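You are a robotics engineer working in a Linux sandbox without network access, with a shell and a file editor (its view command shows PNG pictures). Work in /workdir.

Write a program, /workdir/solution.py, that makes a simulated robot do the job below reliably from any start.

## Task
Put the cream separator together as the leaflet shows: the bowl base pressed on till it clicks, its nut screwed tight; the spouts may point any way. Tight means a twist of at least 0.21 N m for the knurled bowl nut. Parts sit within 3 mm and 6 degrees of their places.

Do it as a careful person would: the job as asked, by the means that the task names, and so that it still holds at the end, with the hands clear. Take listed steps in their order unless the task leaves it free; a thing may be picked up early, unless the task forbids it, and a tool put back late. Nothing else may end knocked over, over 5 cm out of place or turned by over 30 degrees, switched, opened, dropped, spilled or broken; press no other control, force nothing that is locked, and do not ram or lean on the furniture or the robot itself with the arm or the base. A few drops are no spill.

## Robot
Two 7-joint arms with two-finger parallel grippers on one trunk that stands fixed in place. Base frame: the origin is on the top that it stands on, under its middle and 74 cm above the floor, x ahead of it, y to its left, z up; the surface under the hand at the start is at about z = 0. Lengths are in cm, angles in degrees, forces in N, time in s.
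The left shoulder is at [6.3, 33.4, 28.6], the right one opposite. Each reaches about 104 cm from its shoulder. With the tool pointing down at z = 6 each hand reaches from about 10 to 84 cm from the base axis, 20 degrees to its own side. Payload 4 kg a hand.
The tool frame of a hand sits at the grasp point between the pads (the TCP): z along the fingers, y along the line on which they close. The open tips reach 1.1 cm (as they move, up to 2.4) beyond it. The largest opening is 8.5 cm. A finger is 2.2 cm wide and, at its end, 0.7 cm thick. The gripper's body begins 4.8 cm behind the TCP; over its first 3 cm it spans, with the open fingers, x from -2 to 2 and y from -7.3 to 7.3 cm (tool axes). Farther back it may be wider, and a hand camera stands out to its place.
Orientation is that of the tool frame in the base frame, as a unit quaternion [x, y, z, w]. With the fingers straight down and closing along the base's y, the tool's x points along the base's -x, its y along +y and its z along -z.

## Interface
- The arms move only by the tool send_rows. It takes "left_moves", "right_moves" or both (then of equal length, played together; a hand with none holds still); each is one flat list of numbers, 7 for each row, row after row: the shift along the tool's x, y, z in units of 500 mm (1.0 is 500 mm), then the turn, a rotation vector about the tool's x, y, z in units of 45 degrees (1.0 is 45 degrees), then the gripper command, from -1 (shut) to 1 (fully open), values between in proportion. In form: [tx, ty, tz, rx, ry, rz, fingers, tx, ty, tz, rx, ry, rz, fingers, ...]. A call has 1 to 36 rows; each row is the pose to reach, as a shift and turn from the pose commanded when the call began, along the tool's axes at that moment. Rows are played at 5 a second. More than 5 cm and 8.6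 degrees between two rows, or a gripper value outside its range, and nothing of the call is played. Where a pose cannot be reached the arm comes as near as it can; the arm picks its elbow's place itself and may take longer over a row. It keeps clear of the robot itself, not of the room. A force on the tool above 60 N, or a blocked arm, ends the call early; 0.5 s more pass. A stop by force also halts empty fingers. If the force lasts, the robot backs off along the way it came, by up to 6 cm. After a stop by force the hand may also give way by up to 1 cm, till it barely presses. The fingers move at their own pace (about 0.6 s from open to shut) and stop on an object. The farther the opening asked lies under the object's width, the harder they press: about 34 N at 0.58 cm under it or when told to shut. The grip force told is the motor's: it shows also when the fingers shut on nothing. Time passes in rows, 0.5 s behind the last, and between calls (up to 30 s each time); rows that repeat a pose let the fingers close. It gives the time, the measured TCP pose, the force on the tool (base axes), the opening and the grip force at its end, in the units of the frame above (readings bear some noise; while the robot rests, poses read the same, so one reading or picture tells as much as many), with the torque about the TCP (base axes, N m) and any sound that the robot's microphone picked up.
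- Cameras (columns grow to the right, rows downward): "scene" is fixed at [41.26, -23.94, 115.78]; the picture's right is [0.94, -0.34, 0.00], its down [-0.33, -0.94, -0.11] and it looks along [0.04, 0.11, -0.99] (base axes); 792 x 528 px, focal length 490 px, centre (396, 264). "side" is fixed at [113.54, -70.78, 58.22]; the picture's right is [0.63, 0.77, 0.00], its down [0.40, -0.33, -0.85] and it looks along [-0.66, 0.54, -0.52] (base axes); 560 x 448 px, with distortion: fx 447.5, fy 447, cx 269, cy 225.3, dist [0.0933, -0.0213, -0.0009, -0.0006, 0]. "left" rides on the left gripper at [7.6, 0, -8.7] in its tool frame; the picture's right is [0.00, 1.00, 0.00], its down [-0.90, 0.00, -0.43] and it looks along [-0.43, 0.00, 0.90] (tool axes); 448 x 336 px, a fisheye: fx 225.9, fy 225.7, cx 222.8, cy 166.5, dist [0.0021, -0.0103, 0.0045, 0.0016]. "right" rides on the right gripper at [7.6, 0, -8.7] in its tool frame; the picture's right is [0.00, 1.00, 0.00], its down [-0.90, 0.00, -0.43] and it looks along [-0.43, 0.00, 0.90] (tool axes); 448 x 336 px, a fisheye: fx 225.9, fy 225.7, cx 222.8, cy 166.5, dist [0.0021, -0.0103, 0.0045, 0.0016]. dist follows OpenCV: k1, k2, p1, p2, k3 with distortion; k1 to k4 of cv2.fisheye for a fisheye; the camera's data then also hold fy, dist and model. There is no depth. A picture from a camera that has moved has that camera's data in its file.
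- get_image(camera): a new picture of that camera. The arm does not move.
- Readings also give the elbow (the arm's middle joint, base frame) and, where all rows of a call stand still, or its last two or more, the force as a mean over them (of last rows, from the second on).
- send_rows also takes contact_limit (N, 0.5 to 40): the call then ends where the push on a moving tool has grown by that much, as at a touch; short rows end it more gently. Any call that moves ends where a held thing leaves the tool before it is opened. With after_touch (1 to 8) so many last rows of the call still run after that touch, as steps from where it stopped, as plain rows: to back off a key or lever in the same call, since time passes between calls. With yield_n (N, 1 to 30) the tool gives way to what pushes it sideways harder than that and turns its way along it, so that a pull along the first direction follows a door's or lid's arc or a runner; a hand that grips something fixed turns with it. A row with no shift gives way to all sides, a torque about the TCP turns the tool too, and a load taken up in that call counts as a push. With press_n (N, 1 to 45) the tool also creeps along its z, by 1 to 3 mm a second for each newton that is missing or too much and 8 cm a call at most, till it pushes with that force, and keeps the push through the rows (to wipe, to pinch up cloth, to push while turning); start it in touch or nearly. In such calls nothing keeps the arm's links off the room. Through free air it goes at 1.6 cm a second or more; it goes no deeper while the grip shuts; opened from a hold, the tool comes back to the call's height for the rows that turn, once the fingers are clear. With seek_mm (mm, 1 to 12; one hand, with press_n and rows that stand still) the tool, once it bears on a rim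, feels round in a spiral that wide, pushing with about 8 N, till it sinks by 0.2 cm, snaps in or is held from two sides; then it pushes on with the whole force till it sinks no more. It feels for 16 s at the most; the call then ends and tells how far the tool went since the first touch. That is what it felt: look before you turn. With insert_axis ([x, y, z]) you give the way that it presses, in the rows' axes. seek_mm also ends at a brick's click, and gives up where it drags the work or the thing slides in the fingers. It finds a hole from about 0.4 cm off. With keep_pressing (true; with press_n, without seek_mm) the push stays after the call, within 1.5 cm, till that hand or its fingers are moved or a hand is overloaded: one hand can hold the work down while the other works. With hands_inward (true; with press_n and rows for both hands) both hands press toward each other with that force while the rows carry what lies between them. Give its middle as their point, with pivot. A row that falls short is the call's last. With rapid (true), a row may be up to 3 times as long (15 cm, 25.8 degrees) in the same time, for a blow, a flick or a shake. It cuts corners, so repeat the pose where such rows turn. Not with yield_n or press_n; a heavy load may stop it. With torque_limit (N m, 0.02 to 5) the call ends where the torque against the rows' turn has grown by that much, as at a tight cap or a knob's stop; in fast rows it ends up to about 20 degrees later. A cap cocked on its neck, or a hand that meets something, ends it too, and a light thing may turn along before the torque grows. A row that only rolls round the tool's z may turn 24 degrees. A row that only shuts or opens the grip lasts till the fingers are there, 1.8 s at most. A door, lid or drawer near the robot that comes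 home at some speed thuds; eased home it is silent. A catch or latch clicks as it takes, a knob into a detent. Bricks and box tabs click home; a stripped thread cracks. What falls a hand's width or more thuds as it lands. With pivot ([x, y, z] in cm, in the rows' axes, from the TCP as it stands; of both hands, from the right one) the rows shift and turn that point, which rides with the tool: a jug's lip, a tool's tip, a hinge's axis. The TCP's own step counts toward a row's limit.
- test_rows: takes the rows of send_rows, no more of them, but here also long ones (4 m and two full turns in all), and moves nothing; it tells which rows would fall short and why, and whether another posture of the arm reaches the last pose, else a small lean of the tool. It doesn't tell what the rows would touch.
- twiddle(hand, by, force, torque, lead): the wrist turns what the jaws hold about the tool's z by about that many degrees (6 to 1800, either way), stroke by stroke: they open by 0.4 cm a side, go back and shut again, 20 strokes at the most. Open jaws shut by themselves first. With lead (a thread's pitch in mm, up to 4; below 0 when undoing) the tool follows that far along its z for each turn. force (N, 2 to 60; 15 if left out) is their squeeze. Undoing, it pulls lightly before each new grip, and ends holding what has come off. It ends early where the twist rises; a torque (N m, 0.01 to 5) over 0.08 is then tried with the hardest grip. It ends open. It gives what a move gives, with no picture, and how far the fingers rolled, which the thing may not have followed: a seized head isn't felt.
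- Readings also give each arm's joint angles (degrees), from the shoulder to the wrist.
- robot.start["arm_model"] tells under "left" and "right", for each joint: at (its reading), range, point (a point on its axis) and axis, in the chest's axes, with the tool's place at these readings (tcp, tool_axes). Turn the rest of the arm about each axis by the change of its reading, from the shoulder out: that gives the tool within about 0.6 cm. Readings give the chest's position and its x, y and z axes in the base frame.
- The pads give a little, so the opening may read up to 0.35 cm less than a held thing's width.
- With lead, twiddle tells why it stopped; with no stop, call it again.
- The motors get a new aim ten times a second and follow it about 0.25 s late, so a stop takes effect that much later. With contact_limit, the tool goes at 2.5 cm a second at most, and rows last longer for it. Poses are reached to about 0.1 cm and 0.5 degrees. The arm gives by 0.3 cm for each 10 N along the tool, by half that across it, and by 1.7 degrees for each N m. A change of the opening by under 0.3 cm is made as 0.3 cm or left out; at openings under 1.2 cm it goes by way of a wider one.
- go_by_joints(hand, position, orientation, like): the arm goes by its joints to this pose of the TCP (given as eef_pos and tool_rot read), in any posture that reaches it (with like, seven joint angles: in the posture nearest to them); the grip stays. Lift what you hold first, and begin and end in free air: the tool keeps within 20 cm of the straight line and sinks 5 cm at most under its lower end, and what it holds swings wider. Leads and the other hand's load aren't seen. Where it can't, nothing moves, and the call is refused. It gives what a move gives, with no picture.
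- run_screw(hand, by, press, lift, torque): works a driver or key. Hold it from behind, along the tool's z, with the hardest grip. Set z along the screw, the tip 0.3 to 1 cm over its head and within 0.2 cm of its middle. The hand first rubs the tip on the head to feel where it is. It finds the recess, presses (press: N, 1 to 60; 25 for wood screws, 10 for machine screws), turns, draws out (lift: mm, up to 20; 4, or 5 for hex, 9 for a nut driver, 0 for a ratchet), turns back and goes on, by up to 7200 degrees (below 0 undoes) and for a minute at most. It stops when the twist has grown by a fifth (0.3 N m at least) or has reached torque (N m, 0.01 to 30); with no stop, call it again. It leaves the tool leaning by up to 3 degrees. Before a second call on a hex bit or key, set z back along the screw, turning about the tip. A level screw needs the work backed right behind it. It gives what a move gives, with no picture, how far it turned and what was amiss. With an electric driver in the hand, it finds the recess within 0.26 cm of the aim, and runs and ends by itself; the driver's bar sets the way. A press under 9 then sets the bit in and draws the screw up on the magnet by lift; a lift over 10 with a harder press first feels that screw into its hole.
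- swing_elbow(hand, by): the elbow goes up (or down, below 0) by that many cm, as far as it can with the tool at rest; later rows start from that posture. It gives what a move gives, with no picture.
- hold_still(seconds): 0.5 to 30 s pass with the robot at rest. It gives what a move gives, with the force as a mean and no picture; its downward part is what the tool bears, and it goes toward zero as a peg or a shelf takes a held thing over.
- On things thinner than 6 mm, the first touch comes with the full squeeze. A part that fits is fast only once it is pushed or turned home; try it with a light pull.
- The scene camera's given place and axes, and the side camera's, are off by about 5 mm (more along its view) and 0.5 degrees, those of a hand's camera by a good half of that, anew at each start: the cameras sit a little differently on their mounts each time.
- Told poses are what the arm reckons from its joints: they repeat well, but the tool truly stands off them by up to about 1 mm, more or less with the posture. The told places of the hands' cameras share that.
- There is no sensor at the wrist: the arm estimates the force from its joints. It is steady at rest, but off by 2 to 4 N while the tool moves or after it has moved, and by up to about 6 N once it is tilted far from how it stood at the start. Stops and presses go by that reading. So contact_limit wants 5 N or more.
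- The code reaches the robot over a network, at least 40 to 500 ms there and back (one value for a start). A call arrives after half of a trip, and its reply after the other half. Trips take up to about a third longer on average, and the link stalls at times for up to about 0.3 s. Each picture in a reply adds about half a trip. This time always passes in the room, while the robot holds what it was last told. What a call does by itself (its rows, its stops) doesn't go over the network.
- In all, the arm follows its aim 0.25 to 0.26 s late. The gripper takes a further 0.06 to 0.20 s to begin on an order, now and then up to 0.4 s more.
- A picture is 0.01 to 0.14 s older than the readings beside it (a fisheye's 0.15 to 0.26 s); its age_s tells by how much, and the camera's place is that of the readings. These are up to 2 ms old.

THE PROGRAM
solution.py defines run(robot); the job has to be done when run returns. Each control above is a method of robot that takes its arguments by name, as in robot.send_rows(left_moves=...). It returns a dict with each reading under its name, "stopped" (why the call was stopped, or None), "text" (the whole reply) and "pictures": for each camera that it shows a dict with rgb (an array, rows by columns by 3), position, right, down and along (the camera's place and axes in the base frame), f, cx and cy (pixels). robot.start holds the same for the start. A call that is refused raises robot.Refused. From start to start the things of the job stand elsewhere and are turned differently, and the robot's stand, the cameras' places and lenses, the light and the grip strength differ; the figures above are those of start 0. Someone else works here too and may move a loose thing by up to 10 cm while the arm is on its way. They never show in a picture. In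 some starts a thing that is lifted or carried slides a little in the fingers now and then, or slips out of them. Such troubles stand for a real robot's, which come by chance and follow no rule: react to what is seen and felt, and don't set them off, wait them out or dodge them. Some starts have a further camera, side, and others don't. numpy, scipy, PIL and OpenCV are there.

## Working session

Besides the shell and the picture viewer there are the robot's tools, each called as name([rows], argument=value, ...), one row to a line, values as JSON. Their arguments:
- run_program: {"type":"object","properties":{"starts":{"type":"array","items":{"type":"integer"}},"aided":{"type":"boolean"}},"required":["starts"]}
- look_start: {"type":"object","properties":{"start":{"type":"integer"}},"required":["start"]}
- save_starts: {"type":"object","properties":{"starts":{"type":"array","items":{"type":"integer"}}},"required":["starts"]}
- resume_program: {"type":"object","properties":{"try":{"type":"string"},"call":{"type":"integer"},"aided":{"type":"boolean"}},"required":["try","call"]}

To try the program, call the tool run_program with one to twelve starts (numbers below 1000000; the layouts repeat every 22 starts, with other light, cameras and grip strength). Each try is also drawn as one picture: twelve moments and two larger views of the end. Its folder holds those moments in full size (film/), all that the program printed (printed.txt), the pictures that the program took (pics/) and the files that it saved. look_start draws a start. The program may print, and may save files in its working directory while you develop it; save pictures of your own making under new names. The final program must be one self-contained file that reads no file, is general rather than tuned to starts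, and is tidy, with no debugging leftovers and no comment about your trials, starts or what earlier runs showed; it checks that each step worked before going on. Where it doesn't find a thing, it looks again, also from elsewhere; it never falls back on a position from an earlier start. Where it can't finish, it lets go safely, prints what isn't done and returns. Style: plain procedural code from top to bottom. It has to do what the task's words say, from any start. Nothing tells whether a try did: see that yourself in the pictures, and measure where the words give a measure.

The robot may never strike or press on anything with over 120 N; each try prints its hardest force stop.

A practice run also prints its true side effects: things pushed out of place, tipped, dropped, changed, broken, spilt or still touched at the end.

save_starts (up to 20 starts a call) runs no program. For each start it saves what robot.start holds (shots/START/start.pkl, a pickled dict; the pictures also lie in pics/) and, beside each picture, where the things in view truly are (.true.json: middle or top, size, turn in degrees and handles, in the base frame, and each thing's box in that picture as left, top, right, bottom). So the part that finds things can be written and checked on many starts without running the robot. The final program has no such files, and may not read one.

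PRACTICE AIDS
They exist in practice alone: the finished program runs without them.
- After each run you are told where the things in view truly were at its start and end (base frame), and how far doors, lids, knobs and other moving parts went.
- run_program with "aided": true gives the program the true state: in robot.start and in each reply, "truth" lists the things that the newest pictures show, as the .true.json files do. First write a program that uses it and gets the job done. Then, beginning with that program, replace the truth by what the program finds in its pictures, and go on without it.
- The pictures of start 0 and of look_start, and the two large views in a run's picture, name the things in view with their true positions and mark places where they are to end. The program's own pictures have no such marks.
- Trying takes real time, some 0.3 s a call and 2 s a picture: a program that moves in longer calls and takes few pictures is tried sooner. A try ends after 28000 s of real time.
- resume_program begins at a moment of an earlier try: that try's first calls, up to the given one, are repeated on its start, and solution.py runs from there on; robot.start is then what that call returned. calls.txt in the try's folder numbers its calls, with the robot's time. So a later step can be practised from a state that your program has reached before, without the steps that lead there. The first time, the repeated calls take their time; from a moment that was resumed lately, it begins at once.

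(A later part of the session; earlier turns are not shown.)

```bash
cd /workdir; cat dev/p1_head.py dev/p5_job.py
```

```text
"""Assemble the cream separator in the leaflet's order. Lengths in cm, angles in degrees.

Every part is a solid of revolution. Its pose is a pair (foot, axis): the middle of its
underside and the unit vector along which it stands.
"""
import cv2
import numpy as np
from scipy import ndimage
from scipy.optimize import least_squares
from scipy.spatial.transform import Rotation

UP = np.array([0.0, 0.0, 1.0])
HANDS = ("left", "right")

# outline: half the cross-section as (radius, height), anticlockwise; rings: the edges that show
# in a picture, the plainest from above first; under: those that show from below; paint:
# (radius, height, colour) on the surface, the main colour first.
SHAPES = {
    "housing": dict(
        outline=[(0, 0), (7.6, 0), (7.6, .6), (6.8, .6), (5.6, 5.6), (5.13, 5.6), (5.13, 6),
                 (.8, 6), (.8, 6.3), (.4, 6.3), (.4, 7.2), (0, 7.2)],
        rings=[(5.13, 5.97), (7.6, .6), (.8, 6.2)],
        paint=[(6.2, 3.1, "red"), (7.1, .6, "red"), (2.5, 6, "steel"), (4.5, 6, "steel")]),
    "base": dict(
        outline=[(0, 0), (3.8, 0), (3.8, 1.65), (3.53, 1.65), (3.53, 1.25), (.6, 1.25),
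                 (.6, 10.1), (0, 10.2)],
        rings=[(3.83, 1.65), (3.11, 1.28), (3.53, 1.62), (.58, 1.15), (.55, 10.08)],
        under=[(3.8, 0)],
        paint=[(1.5, 1.25, "steel"), (2.5, 1.25, "steel"), (3.3, 1.28, "gasket"), (2.5, 0, "steel")]),
    "distributor": dict(
        outline=[(.68, 1.2), (2.3, 0), (2.6, 0), (2.6, .33), (1.15, 1.4), (.95, 1.4), (.95, 6),
                 (.68, 6)],
        rings=[(2.59, .33), (.68, 6.05), (.95, 5.97)],
        under=[(2.6, 0), (.68, 1.2)],
        paint=[(1.6, 1.07, "brass"), (2.2, .63, "brass"), (.95, 3.5, "brass"), (1.5, .59, "brass"),
               (.2, 6, "dark")]),
    "disc": dict(
        outline=[(1.07, 1.6), (2.55, 0), (2.8, 0), (2.8, .32), (1.39, 1.72), (1.39, 1.93),
                 (1.07, 1.93)],
        rings=[(2.81, .32), (1.07, 1.93), (1.39, 1.93)],
        under=[(2.8, 0), (2.55, 0), (1.07, 1.6)],
        paint=[(1.8, 1.31, "steel"), (2.4, .72, "steel"), (1.6, 1.03, "steel"), (2.3, .27, "steel")]),
    "necked disc": dict(
        outline=[(1.03, 1.6), (2.55, 0), (2.8, 0), (2.8, .35), (1.28, 1.75), (1.28, 3.4),
                 (1.03, 3.4)],
        rings=[(2.8, .35), (1.02, 3.45), (1.3, 1.74), (1.26, 3.37)],
        under=[(2.8, 0), (2.55, 0), (1.03, 1.6)],
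        paint=[(1.7, 1.36, "copper"), (2.4, .72, "copper"), (1.28, 2.6, "copper"),
               (1.8, .79, "copper")]),
    "hood": dict(
        outline=[(.71, 7.3), (1.5, 7.3), (1.5, 5.8), (3.1, 4.1), (3.1, 0), (3.4, 0), (3.4, 4.18),
                 (1.79, 6), (1.79, 7.8), (.71, 7.8)],
        rings=[(3.41, 4.18), (.72, 7.83), (1.79, 7.75), (1.79, 6), (3.4, .05)],
        under=[(3.4, 0), (3.1, 0)],
        paint=[(1.25, 7.8, "steel"), (2.4, 5.31, "steel"), (3, 4.63, "steel"), (3.1, 1, "steel"),
               (.2, 7.8, "dark")]),
    "nut": dict(
        outline=[(.68, 0), (1.35, 0), (1.35, 1.2), (.68, 1.2)],
        rings=[(1.33, 1.16), (.69, 1.23), (1.36, .06)],
        under=[(1.33, .04), (.69, -.03), (1.36, 1.14)],
        paint=[(1.02, 1.2, "pale brass"), (1.35, .6, "pale brass"), (1.02, 0, "pale brass"),
               (.2, 1.2, "dark")]),
    "skim spout": dict(
        outline=[(5.2, 0), (5.6, 0), (5.6, 7.4), (5.2, 7.4), (5.2, 4.7), (4, 4.95), (4, 4.35),
                 (5.2, 4.2)],
        rings=[(5.62, 7.37), (5.18, 7.32), (4.03, 4.37), (5.6, .05)],
        paint=[(5.4, 7.4, "blue"), (4.6, 4.83, "blue"), (5.6, 3, "blue"), (5.2, 6, "blue")]),
    "cream spout": dict(
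        outline=[(2.62, .8), (4.8, .6), (4.8, 0), (5.1, 0), (5.1, .55), (5.62, .55), (5.62, 4.8),
                 (5.2, 4.8), (5.2, 1.05), (2.62, 1.1)],
        rings=[(5.63, 4.75), (2.63, 1.1), (5.18, 4.7), (5.63, .55)],
        paint=[(3.2, 1.09, "yellow"), (4.4, 1.07, "yellow"), (5.2, 3, "yellow")]),
    "float chamber": dict(
        outline=[(.35, 0), (5.1, 0), (5.1, .55), (5.62, .55), (5.62, 3.4), (5.2, 3.4), (5.2, .82),
                 (2.92, .82), (2.92, 1.45), (2.6, 1.45), (2.6, .82), (.35, .82)],
        rings=[(5.63, 3.35), (2.94, 1.45), (.37, .8), (5.18, 3.3), (5.63, .55)],
        paint=[(1.6, .82, "steel"), (4, .82, "steel"), (5.4, 3.4, "steel")]),
    "float": dict(
        outline=[(0, 0), (2.2, 0), (2.4, .25), (2.4, 1.15), (.68, 1.36), (.68, 2.3), (0, 2.3)],
        rings=[(2.41, 1.15), (.68, 2.28), (.68, 1.37), (2.39, .25)],
        under=[(2.39, .25), (2.41, 1.15)],
        paint=[(.3, 2.3, "red"), (1.2, 1.3, "red"), (2, 1.2, "red"), (1.2, 0, "red")]),
    "tank": dict(
        outline=[(.62, 0), (5.1, 0), (5.1, .55), (6, .55), (7.5, 3.4), (8.25, 7.1), (7.95, 7.1),
                 (7.2, 3.5), (5.7, .88), (1.2, .88), (1.2, 2), (.62, 2)],
        rings=[(8.25, 7.03), (1.21, 1.98), (.64, 1.98), (1.2, .88), (5.7, .88)],
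        paint=[(3, .88, "steel"), (5, .88, "steel"), (7.55, 5.2, "steel"), (.92, 2, "pale brass")]),
    "tap plug": dict(
        outline=[(0, 0), (.5, 0), (.58, 1.3), (1.02, 1.35), (1.02, 1.65), (.58, 2), (.58, 5.3),
                 (1.07, 5.47), (1.07, 7.05), (.8, 7.33), (0, 7.33)],
        rings=[(1.09, 7.06), (1.06, 5.47), (.8, 7.36), (1.01, 1.66), (.58, 2)],
        paint=[(.58, 2.6, "pale brass"), (.58, 3.6, "pale brass"), (.8, 1.83, "pale brass"),
               (.4, 7.33, "slate"), (1.07, 6.2, "slate")]),
    "pipe": dict(outline=[(0, 0), (1.5, 0), (1.5, 6.8), (0, 6.8)]),
    "peg": dict(outline=[(0, 0), (1.15, 0), (1.15, 4.2), (.9, 4.2), (.9, 5.1), (0, 5.1)]),
    "post": dict(outline=[(0, 0), (7, 0), (7, 39), (0, 39)]),
}
PIPE_HEIGHT = {"skim spout": 5.3, "cream spout": 2}
RACK_HEIGHT = {"disc": 2.62, "tap plug": 1.4}
BOARD_HEIGHT, PEG_SPACING = 1.2, 7.55

# Colours as stretches (from, to, width) in log(R/G), log(G/B), with grey at the origin.
WOOD = np.array([.115, .14])
COLOURS = {
    "steel": ((-.04, -.04), (.025, .04), .045),
    "slate": ((-.04, -.07), (.02, .02), .05),
    "brass": ((.14, .34), (.36, 1.3), .07),
    "pale brass": ((.11, .24), (.36, 1.2), .07),
    "yellow": ((.11, .33), (.2, 1.1), .07),
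    "copper": ((.33, .26), (.85, 1), .11),
    "red": ((.35, .05), (1.4, .35), .13),
    "gasket": ((.17, .01), (.8, .15), .08),
    "blue": ((-.14, -.1), (-1.2, -.6), .1),
}

# width: what the jaws hold; grip: how far over the part's foot; depth: how far the fingertips
# go beyond that; wall: the radius at which a wide part is held by its wall; seat: the foot's
# height in the finished separator; entry: the foot's height where it first meets a close fit.
PARTS = {
    "base": dict(width=1.2, grip=6.5, depth=1, seat=6.45, entry=7.2),
    "distributor": dict(width=1.9, grip=4.2, depth=1, seat=7.7, entry=15.5),
    "disc": dict(width=5.6, grip=.16, depth=1.05, seat=7.95, entry=15),
    "necked disc": dict(width=2.55, grip=2.7, depth=.8, seat=11.35, entry=15),
    "hood": dict(width=3.6, grip=7, depth=.75, seat=7.7, entry=13.5),
    "nut": dict(width=2.7, grip=.75, depth=.45, seat=15.5, entry=16.7),
    "skim spout": dict(width=.4, grip=6.4, depth=1, wall=5.4, seat=5.62, entry=8),
    "cream spout": dict(width=.4, grip=3.2, depth=1, wall=5.4, seat=12.42, entry=13.5),
    "float chamber": dict(width=.4, grip=2.2, depth=1, wall=5.4, seat=16.62, entry=17.3),
    "float": dict(width=1.35, grip=1.95, depth=.42, seat=17.5, entry=18.2),
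    "tank": dict(width=2.4, grip=1.6, depth=.5, seat=19.42, entry=20.2),
    "tap plug": dict(width=2.15, grip=6.2, depth=1, seat=20.4, entry=21.6),
}
# Where the first hand holds a part that lies or is upside down, to pass it to the other.
PASSING_GRIPS = {
    "base": dict(width=7.6, grip=.8, depth=.8),
    "distributor": dict(width=5.2, grip=.16, depth=1),
    "disc": dict(width=5.6, grip=.16, depth=1.05),
    "necked disc": dict(width=5.6, grip=.17, depth=1.05),
    "hood": dict(width=6.8, grip=1.5, depth=1.2),
    "float": dict(width=4.8, grip=.6, depth=.6),
    "tap plug": dict(width=1.16, grip=3.3, depth=.8),
}
DISCS, DISC_PITCH = 7, .5
THREAD_PITCH, NUT_TORQUE = .2, .3
ORDER = ["base", "distributor", *["disc"] * DISCS, "necked disc", "hood", "nut", "skim spout",
         "cream spout", "float chamber", "float", "tank", "tap plug"]
FASTENED = ("base", "nut")
FULL_OPENING = 8.5
WHOLE_TABLE = (0, 95, -95, 95)
MEETING_POINT = np.array([46.0, 0.0, 42.0])

# How freely a fit may shift (cm) and turn (degrees) a pose, along and about three axes.
LEVEL, ANY_WAY = (1, 1, 0, 0, 0, 0), (1, 1, 1, 10, 10, 10)


# ------------------------------------------------------------------ taking parts
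# A hold is a part's pose in the tool's frame.

def hold_of(pose, part):
    axes = tool_axes(pose)
    return (part[0] - pose[:3]) @ axes, part[1] @ axes


def part_at(pose, hold):
    axes = tool_axes(pose)
    return pose[:3] + axes @ hold[0], axes @ hold[1]


def stance_for(hold, foot, yaw):
    """The stance that stands the held part upright with its foot here."""
    x, y, z = -hold[1]
    pose = stance(foot, yaw, -np.degrees(np.arctan2(x, np.hypot(y, z))), np.degrees(np.arctan2(y, z)))
    pose[:3] -= tool_axes(pose) @ hold[0]
    return pose


def backed(pose, by):
    return pose - np.r_[tool_axes(pose)[:, 2] * by, 0, 0, 0]


def grasp_stance(grip, part, yaw, lean, side):
    """Where the hand takes a part, closing across its axis; side tells which wall of a wide one."""
    foot, axis = part
    _, across, along = axis @ tool_axes(stance(foot, yaw, lean))
    roll = -np.degrees(np.arctan(across / np.copysign(max(abs(along), .01), along)))
    pose = stance(foot + grip["grip"] * axis, yaw, lean, roll)
    axes = tool_axes(pose)
    depth = max(grip["depth"] - 1.1 * abs(np.sin(np.radians(lean))), min(grip["depth"], .45))
    pose[:3] += axes[:, 2] * (depth - fingertip(grip["width"])) - axes[:, 1] * side * grip.get("wall", 0)
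    return pose


def opening_for(grip):
    return min(grip["width"] + (1.2 if grip["width"] > 5 else 1.6), FULL_OPENING)


def holding(job, hand):
    width = job["grip"][hand]["width"]
    return job["opening"][hand] == 0 and .55 * width < gap_of(job, hand) < width + .7


def placing_reach(job, hand, hold, turn):
    """The reach to spare when this hand brings the held part over the separator, turned so far."""
    above = job["centre"][hand] + (stack_top(job) + 1.5) * UP
    return reach_margin(job, hand, stance_for(hold, above, outward(job, hand, above) + turn))


def rate_grasp(job, thing, solids, hand, yaw, lean, side):
    """A plan to take the part this way, with a score, or None if that won't do."""
    kind, part = thing["kind"], thing["pose"]
    slant = angle_between(part[1], -tool_axes(grasp_stance(PARTS[kind], part, yaw, lean, side))[:, 2])
    passing = slant > 85 and kind in PASSING_GRIPS and len(job["centre"]) == 2
    grip = PASSING_GRIPS[kind] if passing else PARTS[kind]
    grasp = grasp_stance(grip, part, yaw, lean, side)
    if abs(grasp[5]) > 20 or (slant > (6 if kind == "nut" else 36) and not passing):
        return None
    reach = min(reach_margin(job, hand, pose) for pose in (grasp, backed(grasp, 8), raised(grasp, 8)))
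    if not passing:
        hold = hold_of(grasp, part)
        reach = min(reach, max(placing_reach(job, hand, hold, turn) for turn in (0, 70, -70)))
    if reach < 0:
        return None
    cloud = hand_points(grasp, opening_for(grip))
    room = min(clearance(cloud + shift, solids) for shift in (0, -4 * tool_axes(grasp)[:, 2], 4 * UP, 9 * UP))
    awkward = max(np.hypot(lean, 1.5 * grasp[5]), .5 * (180 - slant) * (slant > 125) if passing else slant)
    score = (3 * min(room, 1.5) + .3 * min(reach, 3) - .12 * awkward + .5 * (hand == job["hand"])
             - abs(yaw - outward(job, hand, grasp)) / 120)
    return dict(score=score, hand=hand, grip=grip, passing=passing, way=(yaw, lean, side))


def plan_grasp(job, thing):
    """The best way to take this part, or None."""
    foot, axis = thing["pose"]
    solids = [solid for solid in obstacles(job, thing) + solids_of(thing)[1:] if apart(solid[1][0], foot) < 40]
    slanted, plans = abs(axis[2]) < .99, []
    for hand in job["centre"]:
        ahead = outward(job, hand, foot)
        turns = ((bearing(axis) - ahead) * slanted + np.arange(0, 360, 15) + 180) % 360 - 180
        for lean in (0, 8, -8, 14, -14, 20, -20, 26, -26, 32, -32):
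            rated = [rate_grasp(job, thing, solids, hand, ahead + turn, lean, side)
                     for turn in turns if abs(turn) < (125 if slanted else 91)
                     for side in ((1, -1) if "wall" in PARTS[thing["kind"]] else (0,))]
            plans += [plan for plan in rated if plan]
            if any(plan and plan["score"] > 4.5 for plan in rated):
                break
    return max(plans, key=lambda plan: plan["score"], default=None)


def stance_over(thing, plan, height):
    """The planned grasp, drawn back till the TCP is this far over the part."""
    grasp = grasp_stance(plan["grip"], thing["pose"], *plan["way"])
    top = surface_points(thing["kind"], thing["pose"])[:, 2].max()
    return backed(grasp, (top + height - grasp[2]) / -tool_axes(grasp)[2, 2])


def line_up(job, thing):
    """Bring a hand just over the part, following it if it is moved. Gives the plan, or None."""
    kind = thing["kind"]
    for height in (7, 3.2, 3.2, 3.2, 3.2):
        plan = plan_grasp(job, thing)
        if plan is None:
            return None
        hand, before = plan["hand"], thing["pose"][0]
        log('plan', kind, hand, np.array(plan['way']), 'passing' * plan['passing'], round(plan['score'], 1))
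        take_turn(job, hand)
        job["opening"][hand] = opening_for(plan["grip"])
        travel(job, hand, stance_over(thing, plan, height))
        view = take_view(job, hand)
        if thing.get("fallen"):
            others = [solid for solid in known_solids(job, thing) if apart(solid[1][0], before) < 14]
            thing["pose"] = fit_pose([view] + thing["views"], kind, thing["pose"], ANY_WAY, others=others)
            log('fallen', thing['pose'], match_of([view], kind, thing["pose"], others))
            if match_of([view], kind, thing["pose"], others) < .35:
                return None
        elif not spot(job, view, thing, 11):
            return None
        check_neighbours(job, view, thing)
        if height < 4 and apart(before, thing["pose"][0]) < .8:
            return plan
    return None


def let_go(job, hand):
    """Open the fingers a little and draw them back out of the way."""
    grip = job["grip"][hand]
    set_opening(job, hand, 1.3 if "wall" in grip else opening_for(grip))
    move(job, hand, raised(job["aim"][hand], 3), step=1.5)


def pick_up(job, thing):
    """Shut a hand on the part. Gives the plan and the hold, or None."""
    kind, plan = thing["kind"], line_up(job, thing)
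    if plan is None:
        return None
    hand, grip = plan["hand"], plan["grip"]
    grasp, over = grasp_stance(grip, thing["pose"], *plan["way"]), stance_over(thing, plan, 3.2)
    job["grip"][hand] = grip
    move(job, hand, over)
    if not (feel_to(job, hand, backed(grasp, 1.3)) and feel_to(job, hand, grasp, step=.2)):
        log('touched', job["aim"][hand] - grasp)
        if np.linalg.norm((job["aim"][hand] - grasp)[:3]) > grip["depth"]:
            move(job, hand, over, step=1.5)
            return None
        # The tips rest on what the part lies on, and they reach farther as they shut.
        move(job, hand, backed(job["aim"][hand], fingertip(grip["width"]) - fingertip(opening_for(grip)) + .05))
    set_opening(job, hand, 0)
    view, now = take_view(job, hand), measured(job, hand)
    if thing.get("fallen"):
        pose = fit_pose([view], kind, thing["pose"], (.4, .6, .2, 4, 4, 0), tool_axes(now), grip["grip"])
    else:
        pose = fit_pose([view], kind, thing["pose"], LEVEL)
    log('gripped', kind, thing['pose'][0], pose[0], pose[1], round(match_of([view], kind, pose), 2), 'gap', gap_of(job, hand))
    if holding(job, hand) and match_of([view], kind, pose) > .3:
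        thing["pose"], thing["back"] = pose, now
        return plan, hold_of(now, pose)
    let_go(job, hand)
    return None


def check_hold(job, hand, kind, hold):
    """Look how the part lies in the fingers now: it may have slid down or tipped. Gives the hold."""
    view, now, grip = take_view(job, hand), measured(job, hand), job["grip"][hand]
    axes, expected, pivot = tool_axes(now), part_at(now, hold), grip["grip"]
    slack, slant, rolls = slide_of(kind, grip), min(abs(hold[1][0]), .5), grip["width"] > 5 or "wall" in grip
    freedom, below = (.03 + slant / 2, .2, 1, 1.5 if rolls else .5, 1, 0), stack_solids(job)
    pose = fit_pose([view], kind, expected, freedom, axes, pivot, below)
    match = match_of([view], kind, pose, below)
    log('steady', kind, (pose[0] - expected[0]) @ axes, 'match %.2f' % match)
    if match < .8:
        middle = moved(expected, np.array([0, 0, slack / 2, 0, 0, 0]), axes, pivot)
        spans = [(slack * slant, .12), (0, 1), (slack / 2 + .2, .15), (12 * rolls, 3), (18, 3), (0, 1)]
        other, other_match = search_pose([view], kind, middle, spans, freedom, axes, pivot, below)
        if other_match > match + .07:
            pose, match = other, other_match
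    shift = (pose[0] + pivot * pose[1] - expected[0] - pivot * expected[1]) @ axes
    log('hold', kind, hold, 'shift', shift, 'turn %.1f' % angle_between(pose[1], expected[1]), 'match %.2f' % match)
    if match < .5 or ((np.abs(shift) < (.25, .2, .3)).all() and angle_between(pose[1], expected[1]) < 3):
        return hold
    return hold_of(now, pose)


def slide_of(kind, grip):
    """How far the part can slide down in the fingers before it leaves them."""
    return float(np.clip(size_of(kind)[1] - grip["grip"] + grip["depth"], 1, 3.6)) if grip["width"] < 5 else 1.2


def carry(job, hand, thing, hold, target):
    """Lift the held part and bring it to the target. Tells if it got there."""
    start, kind = job["aim"][hand], thing["kind"]
    solids = solids_of({**thing, "pose": part_at(start, hold)})
    load = (np.vstack([surface_points(*solid, 1.5) for solid in solids]) - start[:3]) @ tool_axes(start)
    load = np.vstack([load, load + (0, 0, min(slide_of(kind, job["grip"][hand]), 2))])
    for _ in range(3):
        stopped = move(job, hand, raised(job["aim"][hand], 2.5), step=1) or travel(job, hand, target, load, thing)
        if not stopped or not holding(job, hand):
            break
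    if "pipe" in thing:
        thing["pipe"] += job["aim"][hand][3] - start[3]
    thing["pose"] = part_at(measured(job, hand), hold)
    return not stopped and holding(job, hand)


def facing(axis, held, spin, way):
    """Tool axes, the fingers level to the left (way 1) or right, that lay the held axis along axis."""
    axes = tool_axes(stance(MEETING_POINT, 0, spin, 90 * way))
    return axes @ turn_by(unit(np.cross(held, axis @ axes)) * angle_between(held, axis @ axes))


def hand_over(job, giver, thing, hold):
    """Pass the part to the other hand, which takes it from its top. Gives that hand's hold, or None."""
    kind, taker, way = thing["kind"], other_hand(giver), 1 if giver == "right" else -1
    grip, axis = PARTS[kind], np.array([0.0, way, 0.0])
    spin = max((45, -45, 135, -135), key=lambda spin: np.sum(
        facing(axis, hold[1], spin, way) * [[.3, 0, 1], [0, 0, 0], [.1, 0, -1]]))
    axes = facing(axis, hold[1], spin, way)
    offer = stance_of(MEETING_POINT - axes @ (hold[0] + grip["grip"] * hold[1]), axes, 0)
    if not carry(job, giver, thing, hold, stance(offer[:3] - 8 * axis, offer[3])):
        return None
    unwind(job, taker)
    if move(job, giver, offer, rest=1):
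        return None
    hold = check_hold(job, giver, kind, hold)
    thing["pose"] = foot, axis = part_at(measured(job, giver), hold)

    holds = [hold_of(grasp_stance(grip, (foot, UP), 0, lean, 0), (foot, UP)) for lean in (0, 8, -8, 14, 20, 26)]
    taken = max(holds, key=lambda held: min(placing_reach(job, taker, held, 0), 2))
    axes = facing(axis, taken[1], -45 if spin in (45, -135) else 45, -way)
    grasp = stance_of(foot - axes @ taken[0], axes, 0)
    log('hand over', spin, offer, grasp, taken)
    job["hand"], job["grip"][taker], job["opening"][taker] = taker, grip, opening_for(grip)
    if not move(job, taker, backed(grasp, 14), backed(grasp, 5)) and feel_to(job, taker, grasp):
        set_opening(job, taker, 0)
    leaving = giver if holding(job, taker) else taker
    set_opening(job, leaving, opening_for(job["grip"][leaving]))
    move(job, leaving, backed(job["aim"][leaving], 3), step=1)
    move(job, leaving, backed(job["aim"][leaving], 9))
    park(job, leaving)
    job["hand"] = hand = other_hand(leaving)
    hold = hold_of(measured(job, hand), thing["pose"])
    move(job, hand, stance(job["aim"][hand][:3], job["aim"][hand][3]))
    if hand == giver or not holding(job, hand):
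        return None
    place = thing["back"][:3] * (1, 1, 0)
    thing["back"] = stance_for(hold, place, outward(job, hand, place))
    return check_hold(job, hand, kind, hold)


# ------------------------------------------------------------------ fitting parts

def seat_of(job, kind):
    return PARTS[kind]["seat"] + DISC_PITCH * sum(thing["kind"] == kind for thing in job["stack"])


def plan_placing(job, hand, thing, hold):
    """The hand's bearing at the separator: outward, unless the reach or a pipe wants another."""
    centre = job["centre"][hand]
    ahead = outward(job, hand, centre)
    later = [other["pose"][0] for other in job["loose"] if other is not thing]

    def score(turn):
        room = 15
        if "pipe" in thing:
            end = centre + 11 * heading(thing["pipe"] + ahead + turn - job["aim"][hand][3])
            room = min([apart(end, foot) for foot in later] + [room])
        return room + 5 * min(placing_reach(job, hand, hold, turn), 1) - abs(turn) / 40

    return ahead + max(range(-120, 121, 10), key=score)


def push_down(job, hand, force, rows, **options):
    down = -UP @ tool_axes(job["aim"][hand])
    return move(job, hand, rest=rows, press_n=force, insert_axis=down.tolist(), **options)


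def set_down(job, hand, kind, hold, yaw):
    """Lower the held part onto its seat, feeling for the way in if it catches. Tells if it is down."""
    seat, entry = seat_of(job, kind), PARTS[kind]["entry"]
    # A disc is let go on the distributor's tube, while the fingers and the palm still have room.
    rest = {"base": seat + .2, "disc": max(seat + .85, 11.3), "nut": entry}.get(kind, seat)
    lowest = rest if kind == "disc" else rest - 1
    for attempt in range(3):
        hold = check_hold(job, hand, kind, hold)
        foot = part_at(measured(job, hand), hold)[0][2]
        if attempt and foot < rest + .4:
            return True
        level = stack_top(job) + .8 if attempt == 0 else foot + .5
        if attempt:
            move(job, hand, raised(job["aim"][hand], .5), step=.5)
        over = stance_for(hold, job["centre"][hand] + level * UP, yaw)
        feel_to(job, hand, over)
        offset = over[2] - level
        for seeking in (False, True) if attempt else (False,):
            if seeking:
                push_down(job, hand, 8, 10, seek_mm=4)
            for z, step in ((entry + .3, .5), (entry - .8, .15), (rest + .8, .5), (lowest, .15)):
                z = offset + max(z, lowest)
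                if z < job["aim"][hand][2] and not lower(job, hand, z, step):
                    break
            foot = part_at(measured(job, hand), hold)[0][2]
            log('down', kind, attempt, seeking, part_at(measured(job, hand), hold), 'rest', rest)
            if foot < rest + .4 or not holding(job, hand):
                return True
    return False


def press_home(job, hand):
    """Press the base on till it clicks."""
    for force in (30, 38, 45):
        if not job["clicked"]:
            push_down(job, hand, force, 15)
    return job["clicked"]


def twiddle(job, hand, by, torque):
    lead = 10 * THREAD_PITCH * (1 if by > 0 else -1)
    stopped = note(job, job["robot"].twiddle(hand=hand, by=by, force=15, torque=torque, lead=lead))
    job["aim"][hand], job["opening"][hand] = measured(job, hand), gap_of(job, hand)
    return stopped


def tighten(job, hand, hold):
    """Screw the nut down. Tells if it ran down the thread and is tight; if it binds, undo it."""
    start, rolled = job["aim"][hand], 0
    thread = part_at(start, hold)[0][2] - PARTS["nut"]["seat"]
    for _ in range(6):
        stopped = twiddle(job, hand, 1800, NUT_TORQUE)
        rolled += job["reading"]["fingers rolled"]
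        sunk = min(rolled / 360 * THREAD_PITCH, thread)
        if stopped:
            break
        move(job, hand, raised(start, -sunk))
    log('tighten', stopped, rolled, thread, sunk, start[2] - job["aim"][hand][2])
    if not stopped or "torque" not in stopped:
        return False
    if thread - sunk > .6:
        twiddle(job, hand, -min(rolled + 90, 800), 2 * NUT_TORQUE)
    return thread - sunk <= .6


def on_seat(job, kind, pose):
    """Whether the part at this pose is at its place on the separator."""
    return on_spindle(job, pose) and (-.3 if kind == "disc" else -.55) < pose[0][2] - seat_of(job, kind) < .55


def seated(job, views, kind):
    """Whether these pictures show the part at its place on the separator."""
    seat = job["centre"][job["hand"]] + seat_of(job, kind) * UP
    spans = [(0, 1), (0, 1), (1.5, .15), (0, 1), (0, 1), (0, 1)]
    pose, match = search_pose(views, kind, (seat, UP), spans, (.1, .1, 1, 1.5, 1.5, 0), others=stack_solids(job))
    log('seated', kind, len(views), pose[0] - seat, 'tilt %.1f' % angle_between(pose[1], UP), 'match %.2f' % match)
    return match > .45 and on_seat(job, kind, pose)


def put_back(job, hand, thing, hold):
    """Set the held part down where it was taken from and let go."""
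    if carry(job, hand, thing, hold, raised(thing["back"], 4)):
        lower(job, hand, thing["back"][2] - 1, step=.3)
    let_go(job, hand)


def put_on(job, thing, hold):
    """Carry the held part to the separator and fit it. Tells if it is in its place."""
    hand, kind = job["hand"], thing["kind"]
    centre, yaw = job["centre"][hand], plan_placing(job, hand, thing, hold)
    hover = stance_for(hold, centre + (stack_top(job) + 1 + slide_of(kind, job["grip"][hand])) * UP, yaw)
    job["clicked"] = False
    started = kind in FASTENED and on_spindle(job, thing["pose"]) and thing["pose"][0][2] < PARTS[kind]["entry"] + .3
    down = started or (carry(job, hand, thing, hold, hover) and set_down(job, hand, kind, hold, yaw))
    if holding(job, hand) and not down:
        put_back(job, hand, thing, hold)
    if apart(thing["pose"][0], centre) > 6:
        return False
    fast = kind not in FASTENED
    if not fast and holding(job, hand):
        fast = press_home(job, hand) if kind == "base" else tighten(job, hand, hold)
    let_go(job, hand)
    thing["pose"] = centre + seat_of(job, kind) * UP, UP
    top = max(stack_top(job), thing["pose"][0][2] + size_of(kind)[1])
    move(job, hand, at_height(job["aim"][hand], max(top + 3.5, job["aim"][hand][2])), step=2, rest=1)
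    return fast and (seated(job, [take_view(job, hand)], kind)
                     or seated(job, look_over(job, centre, top + 8, [hand]), kind))


def try_fitting(job, thing):
    """Take the part, turn it over if need be, and put it on. Tells if it is in its place."""
    taken = pick_up(job, thing)
    if taken is None:
        return False
    plan, hold = taken
    passed = hand_over(job, plan["hand"], thing, hold) if plan["passing"] else hold
    if passed is None and holding(job, plan["hand"]):
        put_back(job, plan["hand"], thing, hold)
    return passed is not None and put_on(job, thing, passed)


def fit_part(job, kind):
    """Put the next part of this kind in its place, trying again after a mishap. Tells if it is done."""
    mine = [thing for thing in job["loose"] if thing["kind"] == kind]
    if not mine:
        job["loose"].append({"kind": kind, "pose": (housing_of(job), UP)})
    thing = min(mine, key=lambda thing: apart(thing["pose"][0], housing_of(job)), default=job["loose"][-1])
    for attempt in range(8):
        log('== fit', kind, attempt)
        if (attempt or not mine) and not find_again(job, thing):
            break
        if (kind not in FASTENED and on_seat(job, kind, thing["pose"])) or try_fitting(job, thing):
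            job["loose"] = [other for other in job["loose"] if other is not thing]
            job["stack"].append(thing)
            return True
    return False


def run(robot):
    job = dict(robot=robot, reading=robot.start, arms=robot.start["arm_model"], aim={}, hand="right",
               opening={hand: FULL_OPENING for hand in HANDS}, grip={}, clicked=False,
               balance={}, mount={}, centre={}, stack=[], loose=[], pegs=[], ends=[])
    job["aim"] = {hand: measured(job, hand) for hand in HANDS}
    left = list(ORDER)
    if get_bearings(job):
        while left and fit_part(job, left[0]):
            left.pop(0)
    for hand in (job["hand"], other_hand(job["hand"])):
        park(job, hand)
    print("Not done, still to be fitted: " + ", ".join(left) if left else "The separator is put together.")
```

```bash
cd /workdir; cat dev/p2_vision.py
```

```text
# ------------------------------------------------------------------ geometry

def unit(v):
    return v / np.maximum(np.linalg.norm(v, axis=-1, keepdims=True), 1e-9)


def heading(angle):
    return np.array([np.cos(np.radians(angle)), np.sin(np.radians(angle)), 0.0])


def bearing(v):
    return float(np.degrees(np.arctan2(v[1], v[0])))


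def apart(a, b):
    """The level distance between two points."""
    return float(np.hypot(a[0] - b[0], a[1] - b[1]))


def turn_by(vector):
    return Rotation.from_rotvec(vector, degrees=True).as_matrix()


def angle_between(a, b):
    return float(np.degrees(np.arccos(np.clip(a @ b, -1, 1))))


def frame_of(axis):
    side = unit(np.cross([0, 1, 0] if abs(axis[1]) < .9 else [1, 0, 0], axis))
    return np.column_stack([side, np.cross(axis, side), axis])


def circle(radius, height, count):
    a = np.arange(count) * 2 * np.pi / count
    return np.column_stack([radius * np.cos(a), radius * np.sin(a), np.full(count, float(height))])


def size_of(kind):
    """The part's greatest radius and its height."""
    return np.max(SHAPES[kind]["outline"], axis=0)


def surface_points(kind, pose, step=1.0):
    """Points all over the part at this pose."""
    outline = np.array(SHAPES[kind]["outline"], float)
    rings = [circle(*(a + (b - a) * share), int(8 + 4 * a[0] / step)) for a, b in zip(outline, outline[1:])
             for share in np.linspace(0, 1, int(np.linalg.norm(b - a) / step) + 2)]
    return pose[0] + np.vstack(rings) @ frame_of(pose[1]).T


def paint_of(kind):
    """The part's coloured rings as (radius, height, colour, the surface's normal)."""
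    shape = SHAPES[kind]
    if "spots" not in shape:
        starts = np.array(shape["outline"], float)
        spans = np.roll(starts, -1, 0) - starts
        shape["spots"] = []
        for radius, height, colour in shape["paint"]:
            offsets = (radius, height) - starts
            shares = np.clip((offsets * spans).sum(1) / (spans ** 2).sum(1), 0, 1)
            dr, dz = unit(spans[np.argmin(np.linalg.norm(offsets - shares[:, None] * spans, axis=1))])
            shape["spots"].append((radius, height, colour, (0, 1) if colour == "dark" else (dz, -dr)))
    return shape["spots"]


def section_of(kind):
    """The cross-section as a mask of 50 cells to the cm, a little inside the true surface."""
    shape = SHAPES[kind]
    if "section" not in shape:
        mask = np.zeros((600, 500), np.uint8)
        cv2.fillPoly(mask, [np.round(np.array(shape["outline"]) * 50).astype(np.int32)], 1)
        whole = np.pad(np.hstack([mask[:, ::-1], mask]), ((4, 0), (0, 0)))
        shape["section"] = cv2.erode(whole, np.ones((7, 7), np.uint8))[4:, 500:] > 0
    return shape["section"]


def fingertip(gap):
    """How far the tips reach beyond the TCP at this opening."""
    return 2.4 - 5.7 + np.sqrt(5.7 ** 2 - (gap / 2 - .6) ** 2)


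def box_points(low, high, step):
    spans = [np.linspace(a, b, int(np.ceil((b - a) / step)) + 1) for a, b in zip(low, high)]
    return np.stack(np.meshgrid(*spans, indexing="ij"), -1).reshape(-1, 3)


def gripper_boxes(gap):
    """Fingers, their links and the palm as boxes (low corner, high corner) in the tool frame."""
    tip, half = fingertip(gap), gap / 2
    boxes = [((-2, -6.5 - .1 * gap, -7.8), (2, 6.5 + .1 * gap, -4.8))]
    for width, inner, outer, back, front in ((1.1, half, half + .75, tip - 2, tip),
                                             (1.1, half, half + 1.4, tip - 3.8, tip - 2),
                                             (1.6, half + .3, half + 2.6, tip - 5, tip - 3.8),
                                             (2, half * .4, 5 + .25 * gap, -4.8, tip - 5)):
        boxes.append(((-width, inner, back), (width, outer, front)))
        boxes.append(((-width, -outer, back), (width, -inner, front)))
    return boxes


# ------------------------------------------------------------------ pictures

def project(view, points):
    x, y, z = np.moveaxis((points - view["eye"]) @ view["axes"], -1, 0)
    k = view["dist"]
    if view["model"] == "fisheye":
        r = np.maximum(np.hypot(x, y), 1e-9)
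        t = np.minimum(np.arctan2(r, z), 1.4)
        s = t * t
        scale = t * (1 + s * (k[0] + s * (k[1] + s * (k[2] + s * k[3])))) / r
        u, v = x * scale, y * scale
    else:
        a, b = x / np.maximum(z, 1e-3), y / np.maximum(z, 1e-3)
        s = np.minimum(a * a + b * b, 1.5)
        scale = 1 + s * (k[0] + s * (k[1] + s * k[4]))
        u = a * scale + 2 * k[2] * a * b + k[3] * (s + 2 * a * a)
        v = b * scale + 2 * k[3] * a * b + k[2] * (s + 2 * b * b)
    return np.stack([view["cx"] + view["fx"] * u, view["cy"] + view["fy"] * v], -1)


def sample(image, pixels, method=cv2.INTER_LINEAR):
    grid = np.clip(pixels, -9, 2000).astype(np.float32).reshape(len(pixels), -1, 2)
    values = cv2.remap(image, grid[..., 0], grid[..., 1], method)
    return values.reshape(pixels.shape[:-1] + image.shape[2:])


def chroma_of(rgb):
    log = np.log(cv2.GaussianBlur(rgb.astype(np.float32), (0, 0), .6) + 8)
    return log[..., :2] - log[..., 1:], log.mean(-1)


def white_balance(rgb):
    """A camera's colour cast and the wood's brightness, from the grey and the wood it shows."""
    chroma, light = chroma_of(rgb)
    lit = (light > 4.1) & (light < 5.45)
    bins = np.arange(-.305, .45, .01)
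    counts = np.histogram2d(*chroma[lit].T, bins=[bins, bins])[0]
    counts = np.sqrt(ndimage.gaussian_filter(counts, 1.5))
    both = (counts * ndimage.shift(counts, -WOOD / .01, order=1))[15:46, 15:46]
    cast = (np.array(np.unravel_index(np.argmax(both), both.shape)) - 15) * .01
    wooden = lit & (np.linalg.norm(chroma - cast - WOOD, axis=-1) < .05)
    return cast, float(np.median(light[wooden if wooden.any() else lit]))


def slopes_of(image):
    return cv2.Scharr(image, cv2.CV_32F, 1, 0) / 32, cv2.Scharr(image, cv2.CV_32F, 0, 1) / 32


def edge_field(gx, gy, floor):
    """Edge direction as a doubled angle; its length is near 1 at a clear edge and 0 elsewhere."""
    xx, yy, xy = (gx * gx).sum(-1), (gy * gy).sum(-1), (gx * gy).sum(-1)
    return np.stack([xx - yy, 2 * xy], -1) / (xx + yy + floor * floor)[..., None]


def remount(view, mount):
    """Correct a view's place by the camera's error on its mount (shift, turn)."""
    view["eye"] = view["told eye"] + view["told axes"] @ mount[:3]
    view["axes"] = view["told axes"] @ turn_by(mount[3:])


def make_view(picture, balance, mount, tool=None, gap=None):
    axes = np.column_stack([picture["right"], picture["down"], picture["along"]])
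    view = {"told eye": np.array(picture["position"], float),
            "told axes": Rotation.from_matrix(axes).as_matrix(),
            "model": picture.get("model"), "dist": picture.get("dist", np.zeros(5)),
            "fx": picture["f"], "fy": picture.get("fy", picture["f"]),
            "cx": picture["cx"], "cy": picture["cy"], "tool": tool, "maps": {}}
    remount(view, mount)
    cast, wood_light = balance
    chroma, light = chroma_of(picture["rgb"])
    view["chroma"], view["light"] = chroma - cast.astype(np.float32), light - wood_light
    view["image"] = cv2.GaussianBlur(picture["rgb"].astype(np.float32), (0, 0), .55)
    view["image"] *= 140 / np.exp(wood_light)
    view["gx"], view["gy"] = slopes_of(view["image"])
    view["edges"] = edge_field(view["gx"], view["gy"], 9)

    rows, columns = np.indices(light.shape)
    inside = np.zeros(light.shape, bool)
    inside[3:-3, 3:-3] = True
    if view["model"] == "fisheye":
        inside &= np.hypot(columns - view["cx"], rows - view["cy"]) < view["fx"]
    gripper = np.zeros(light.shape, np.uint8)
    if tool is not None:
        for low, high in gripper_boxes(gap):
            pixels = project(view, tool[0] + box_points(low, high, 1.5) @ tool[1].T)
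            cv2.fillConvexPoly(gripper, cv2.convexHull(np.round(pixels).astype(np.int32)), 1)
        gripper = cv2.dilate(gripper, np.ones((7, 7), np.uint8))
    view["inside"] = inside.astype(np.float32)
    view["free"] = (inside & (gripper == 0)).astype(np.float32)
    return view


def colour_map(view, colour):
    """How well each pixel has this colour, from 0 to 1."""
    if colour not in view["maps"]:
        if colour == "dark":
            match = np.clip((-view["light"] - .3) / .4, 0, 1)
        else:
            start, end, width = COLOURS[colour]
            offset, span = view["chroma"] - start, np.subtract(end, start)
            share = np.clip(offset @ span / (span @ span), 0, 1)[..., None]
            miss = np.linalg.norm(offset - share * span, axis=-1)
            match = np.exp(-.5 * (miss / (width * (1 + share[..., 0] * (span @ span > .1)))) ** 4)
            if colour == "steel":
                match *= np.clip((view["light"] + .9) / .3, 0, 1)
            if colour == "slate":
                match *= np.clip((.3 - view["light"]) / .15, 0, 1)
        view["maps"][colour] = match.astype(np.float32)
    return view["maps"][colour]


def in_sight(view, points, solids):
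    """Which points lie in the picture, hidden neither by the gripper nor by these solids."""
    pixels = project(view, points)
    seen = sample(view["free"], pixels) > .99
    if view["tool"] is not None:
        before_fingers = (points - view["tool"][0]) @ view["tool"][1] - (1.3, 0, 0)
        near = (before_fingers[:, 0] > 0) & (before_fingers[:, 2] < 2)
        seen |= near & (sample(view["inside"], pixels) > .99)
    steps = np.arange(.1, 13, .1)[None, :, None]
    rays = points[:, None] + unit(view["eye"] - points)[:, None] * steps
    for kind, (foot, axis) in solids:
        height = (rays - foot) @ axis
        radius = np.sqrt(np.maximum(((rays - foot) ** 2).sum(-1) - height ** 2, 0))
        cells = np.clip(height * 50 + .5, 0, 599), np.clip(radius * 50 + .5, 0, 499)
        seen &= ~section_of(kind)[cells[0].astype(int), cells[1].astype(int)].any(1)
    return seen


def visible_edges(view, kind, pose, others=()):
    """Points on the part's rings and side contours, with tangents, in the part's frame."""
    foot, axis = pose
    frame = frame_of(axis)
    eye = (view["eye"] - foot) @ frame
    points, tangents = [], []
    shape = SHAPES[kind]
    for radius, height in shape.get("under", shape["rings"]) if eye[2] < 0 else shape["rings"]:
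        ring = circle(radius, height, int(16 + 14 * radius))
        points.append(ring)
        tangents.append(unit(np.cross(UP, ring)))
    outline = np.array(shape["outline"], float)
    for (r0, z0), (r1, z1) in zip(outline, outline[1:]):
        if z1 - z0 < .9 or r1 == 0:
            continue
        cosine = (r0 + (r1 - r0) / (z1 - z0) * (eye[2] - z0)) / max(np.hypot(*eye[:2]), 1e-6)
        if abs(cosine) < .9:
            for side in (-1, 1):
                out = heading(bearing(eye) + side * np.degrees(np.arccos(cosine)))
                low, high = r0 * out + z0 * UP, r1 * out + z1 * UP
                shares = np.linspace(0, 1, int(3 * (z1 - z0)) + 2)[1:-1, None]
                points.append(low + shares * (high - low))
                tangents.append(np.tile(unit(high - low), (len(shares), 1)))
    points, tangents = np.vstack(points), np.vstack(tangents)
    seen = in_sight(view, foot + points @ frame.T, [(kind, pose), *others])
    return points[seen], tangents[seen]


def pixels_and_normals(view, points, tangents):
    pixels = project(view, points)
    along = unit(project(view, points + .02 * tangents) - pixels)
    return pixels, np.stack([along[..., 1], -along[..., 0]], -1)


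def edge_agreement(view, pixels, normals):
    field = sample(view["edges"], pixels)
    x, y = normals[..., 0], normals[..., 1]
    return field[..., 0] * (x * x - y * y) + field[..., 1] * 2 * x * y


def nearest_edges(view, pixels, normals, reach):
    """For each pixel the offset along its normal to the best edge, and that edge's weight."""
    steps = np.arange(-reach - .25, reach + .3, .25)
    line = pixels[:, None] + normals[:, None] * steps[None, :, None]
    gx, gy = (sample(view[name], line, cv2.INTER_CUBIC) for name in ("gx", "gy"))
    across = np.linalg.norm(gx * normals[:, None, :1] + gy * normals[:, None, 1:], axis=-1)
    peaks = (across[:, 1:-1] > across[:, :-2]) & (across[:, 1:-1] >= across[:, 2:])
    best = np.argmax(peaks * across[:, 1:-1] * np.exp(-.5 * (steps[1:-1] / reach) ** 2), 1) + 1
    index = np.arange(len(pixels))
    before, top, after = (across[index, best + k] for k in (-1, 0, 1))
    offsets = steps[best] + .125 * (before - after) / np.minimum(before - 2 * top + after, -1e-6)
    offsets = np.where(peaks.any(1), offsets, 0)
    agreement = edge_agreement(view, line[index, best], normals)
    return offsets, np.where(peaks.any(1), np.clip(agreement, 0, 1), 0)


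def moved(pose, change, axes, pivot):
    """The pose shifted and turned (change: six numbers along axes) about a point on its axis."""
    foot, axis = pose
    new_axis = turn_by(axes @ change[3:]) @ axis
    return foot + pivot * (axis - new_axis) + axes @ change[:3], new_axis


def fit_pose(views, kind, pose, freedom, axes=np.eye(3), pivot=0.0, others=()):
    """Pull the part's edges onto the pictures'; freedom is how far each of six numbers may go."""
    freedom = np.asarray(freedom, float)
    change = np.zeros(6)
    for reach in (2.5, 1.75, 1.25, 1.25):
        now = moved(pose, change, axes, pivot)
        frame, centre = frame_of(now[1]), now[0] + pivot * now[1]
        rows = []
        for view in views:
            points, tangents = visible_edges(view, kind, now, others)
            if len(points) < 12:
                continue
            arms = (points - pivot * UP) @ frame.T
            pixels, normals = pixels_and_normals(view, centre + arms, tangents @ frame.T)
            motions = [*axes.T, *(np.radians(np.cross(line, arms)) for line in axes.T)]
            slopes = [((project(view, centre + arms + .01 * motion) - pixels) * normals).sum(-1) / .01
                      for motion in motions]
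            rows.append(np.column_stack([*slopes, *nearest_edges(view, pixels, normals, reach)]))
        if not rows:
            break
        rows = np.vstack(rows)
        slope, offsets, weights = rows[:, :6] * freedom, rows[:, 6], rows[:, 7]
        step = np.zeros(6)
        for _ in range(6):
            trust = weights / (1 + ((offsets - slope @ step) / (.35 * reach)) ** 2)
            step = np.linalg.solve(slope.T @ (slope * trust[:, None]) + np.eye(6),
                                   slope.T @ (trust * offsets) - change / np.maximum(freedom, 1e-9))
        change += step * freedom
    return moved(pose, change, axes, pivot)


def visible_paint(view, kind, pose, others=()):
    """For each colour the points of the part that show it to the camera."""
    frame, painted = frame_of(pose[1]), {}
    for radius, height, colour, normal in paint_of(kind):
        spots = pose[0] + circle(radius, height, 20) @ frame.T
        facing = (unit(view["eye"] - spots) * (circle(*normal, 20) @ frame.T)).sum(1)
        spots = spots[facing > (.7 if colour == "dark" else .3)]
        # A hole shows dark only while the table closes it from below.
        if len(spots) > 3 and (colour != "dark" or pose[0][2] < 2):
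            painted.setdefault(colour, []).extend(spots[in_sight(view, spots, [(kind, pose), *others])])
    return {colour: np.array(spots) for colour, spots in painted.items() if len(spots) > 3}


def match_of(views, kind, pose, others=()):
    """How well the pictures show the part at this pose, by edges and colours, from 0 to 1."""
    foot, frame = pose[0], frame_of(pose[1])
    edges, shares = [], {}
    for view in views:
        points, tangents = visible_edges(view, kind, pose, others)
        if len(points) < 20:
            continue
        pixels, normals = pixels_and_normals(view, foot + points @ frame.T, tangents @ frame.T)
        offsets, weights = nearest_edges(view, pixels, normals, 1.5)
        edges.extend(weights * np.exp(-.5 * (offsets / .9) ** 2))
        for colour, spots in visible_paint(view, kind, pose, others).items():
            shares.setdefault(colour, []).extend(sample(colour_map(view, colour), project(view, spots)))
    colours = [np.mean(match) for match in shares.values()]
    return float(np.sqrt(np.mean(edges) * (np.mean(colours) + min(colours)) / 2)) if colours else 0.0


def edge_scores(views, kind, pose, changes, axes=np.eye(3), pivot=0.0, others=()):
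    """How well the part's edges lie on the pictures' after each of these changes of its pose."""
    frame = frame_of(pose[1])
    turns = turn_by(changes[:, 3:] @ axes.T).transpose(0, 2, 1)
    centres = pose[0] + pivot * pose[1] + changes[:, :3] @ axes.T
    scores = np.zeros(len(changes))
    for view in views:
        points, tangents = visible_edges(view, kind, pose, others)
        if len(points) >= 20:
            thin = slice(None, None, 1 + len(points) // 120)
            arms, tangents = (points[thin] - pivot * UP) @ frame.T, tangents[thin] @ frame.T
            pixels, normals = pixels_and_normals(view, centres[:, None] + arms @ turns, tangents @ turns)
            scores += edge_agreement(view, pixels, normals).mean(1)
    return scores


def colour_scores(views, kind, pose, shifts):
    """How well the part's colours lie on the pictures' after each of these shifts."""
    scores = np.zeros(len(shifts))
    for view in views:
        painted = visible_paint(view, kind, pose)
        for colour, spots in painted.items():
            pixels = project(view, shifts[:, None] + spots[::1 + len(spots) // 16])
            scores += sample(colour_map(view, colour), pixels).mean(1) / len(painted)
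    return scores


def changes_within(spans):
    ranges = [np.arange(-int(far / step), int(far / step) + 1) * step for far, step in spans]
    return np.stack(np.meshgrid(*ranges, indexing="ij"), -1)


def search_pose(views, kind, pose, spans, freedom, axes=np.eye(3), pivot=0.0, others=()):
    """The best pose within spans (six pairs: how far, in what steps) of this one, and its match."""
    changes = changes_within(spans)
    flat = changes.reshape(-1, 6)
    scores = edge_scores(views, kind, pose, flat, axes, pivot, others).reshape(changes.shape[:-1])
    peaks = np.flatnonzero(scores == ndimage.maximum_filter(scores, 3))
    results = []
    for peak in peaks[np.argsort(-scores.ravel()[peaks])[:3]]:
        start = moved(pose, flat[peak], axes, pivot)
        fitted = fit_pose(views, kind, start, freedom, axes, pivot, others)
        results.append((fitted, match_of(views, kind, fitted, others)))
    return max(results, key=lambda result: result[1])


def plan_view(view, area, cell, height):
    """Where the cells of a level grid at this height lie in the picture."""
    key = (area, cell, round(height * 2) / 2)
    if key not in view["maps"]:
        x, y = np.arange(area[0], area[1], cell), np.arange(area[2], area[3], cell)
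        grid = np.stack(np.broadcast_arrays(x[:, None], y[None, :], key[2]), -1)
        view["maps"][key] = project(view, grid).astype(np.float32)
    return view["maps"][key]


def ring_kernel(radius, cell):
    """A ring-shaped weight, and the doubled angle of its normal, on a grid."""
    half = int(radius / cell) + 2
    x, y = np.indices((2 * half + 1, 2 * half + 1)) - half
    weight = np.clip(1 - abs(np.hypot(x, y) - radius / cell), 0, 1)
    angle = 2 * np.arctan2(x, y)
    return weight / weight.sum(), np.cos(angle), np.sin(angle)


def find_standing(view, kind, area, level, cell=.25, count=4):
    """Parts of this kind standing at this level within area (x0, x1, y0, y1), as (pose, match)."""
    edges, colours = 0, []
    for radius, height in SHAPES[kind]["rings"][:2]:
        flat = sample(view["image"], plan_view(view, area, cell, level + height))
        field = edge_field(*slopes_of(cv2.GaussianBlur(flat, (0, 0), .7)), 30 * cell)
        weight, cosine, sine = ring_kernel(radius, cell)
        edges += (cv2.filter2D(field[..., 0], -1, weight * cosine)
                  + cv2.filter2D(field[..., 1], -1, weight * sine)) / 2
    for radius, height, colour, normal in paint_of(kind):
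        if normal[1] > -.1:
            flat = sample(colour_map(view, colour), plan_view(view, area, cell, level + height))
            colours.append(cv2.filter2D(flat, -1, ring_kernel(radius, cell)[0]))
    scores = np.maximum(edges, 0) * np.mean(colours, 0)
    peaks = np.argwhere((scores == ndimage.maximum_filter(scores, int(2.5 / cell))) & (scores > .06))
    found = []
    for i, j in peaks[np.argsort(-scores[tuple(peaks.T)])[:count]]:
        foot = np.array([area[0] + i * cell, area[2] + j * cell, level])
        pose = fit_pose([view], kind, (foot, UP), LEVEL)
        found.append((pose, match_of([view], kind, pose)))
    return sorted(found, key=lambda result: -result[1])


def silhouette(view, solids):
    mask = np.zeros(view["free"].shape, np.uint8)
    for kind, pose in solids:
        pixels = np.clip(project(view, surface_points(kind, pose, 2)), -999, 999)
        cv2.fillConvexPoly(mask, cv2.convexHull(np.round(pixels).astype(np.int32)), 1)
    return mask


def coloured_places(views, kind, area, top, known, count):
    """Compact places in space where all views see the part's colour, apart from the known solids."""
    cell = .5
    spans = np.arange(area[0], area[1], cell), np.arange(area[2], area[3], cell), np.arange(.5, top, cell)
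    grid = np.stack(np.meshgrid(*spans, indexing="ij"), -1)
    votes, voters = 0, 0
    for view in views:
        pixels = project(view, grid.reshape(len(grid), -1, 3))
        seen = sample(view["free"] * (1 - silhouette(view, known)), pixels)
        votes += seen * sample(colour_map(view, SHAPES[kind]["paint"][0][2]), pixels)
        voters += seen
    solid = ((votes / np.maximum(voters, 2)) ** 4).reshape(grid.shape[:-1])
    blur = np.clip(size_of(kind)[0] / 2, 1, 1.4) / cell
    density = ndimage.gaussian_filter(solid, blur, mode=("nearest", "nearest", "constant"))
    density -= 1.5 * ndimage.gaussian_filter(density, (3 * blur, 3 * blur, 0), mode="nearest")
    peaks = np.argwhere((density == ndimage.maximum_filter(density, 7)) & (density > .02))
    return grid[tuple(peaks[np.argsort(-density[tuple(peaks.T)])[:count]].T)]


def stands_out(views, kind, pose, known):
    """The share of the part's surroundings in the pictures that hasn't its own colour."""
    shares = []
    for view in views:
        own = silhouette(view, [(kind, pose)])
        inner, outer = (cv2.dilate(own, np.ones((size, size), np.uint8)) for size in (7, 17))
        border = (outer > inner) & (view["free"] > silhouette(view, known))
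        shares.extend(1 - colour_map(view, SHAPES[kind]["paint"][0][2])[border])
    return float(np.mean(shares)) if shares else 1.0


def find_fallen(views, kind, place, others):
    """The part near this place, whichever way it lies, as (pose, match)."""
    pivot = size_of(kind)[1] * .45
    changes = changes_within([(1.65, .4)] * 2 + [(1.6, .5)] + [(0, 1)] * 3).reshape(-1, 6)
    guesses = []
    for index, height in enumerate(np.linspace(1, -1, int(np.clip(100 * pivot, 100, 250)))):
        axis = np.sqrt(1 - height ** 2) * heading(137.5 * index) + height * UP
        pose = place - pivot * axis, axis
        colours = colour_scores(views, kind, pose, changes[:, :3])
        likely = np.argsort(-colours)[:150]
        scores = colours[likely] + edge_scores(views, kind, pose, changes[likely])
        guesses.append((scores.max(), (pose[0] + changes[likely[np.argmax(scores)], :3], axis)))
    results = []
    for _, pose in sorted(guesses, key=lambda guess: -guess[0])[:len(guesses) // 14]:
        for _ in range(3):
            pose = fit_pose(views, kind, pose, ANY_WAY, pivot=pivot, others=others)
        results.append((pose, match_of(views, kind, pose, others)))
    return max(results, key=lambda result: result[1])
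```

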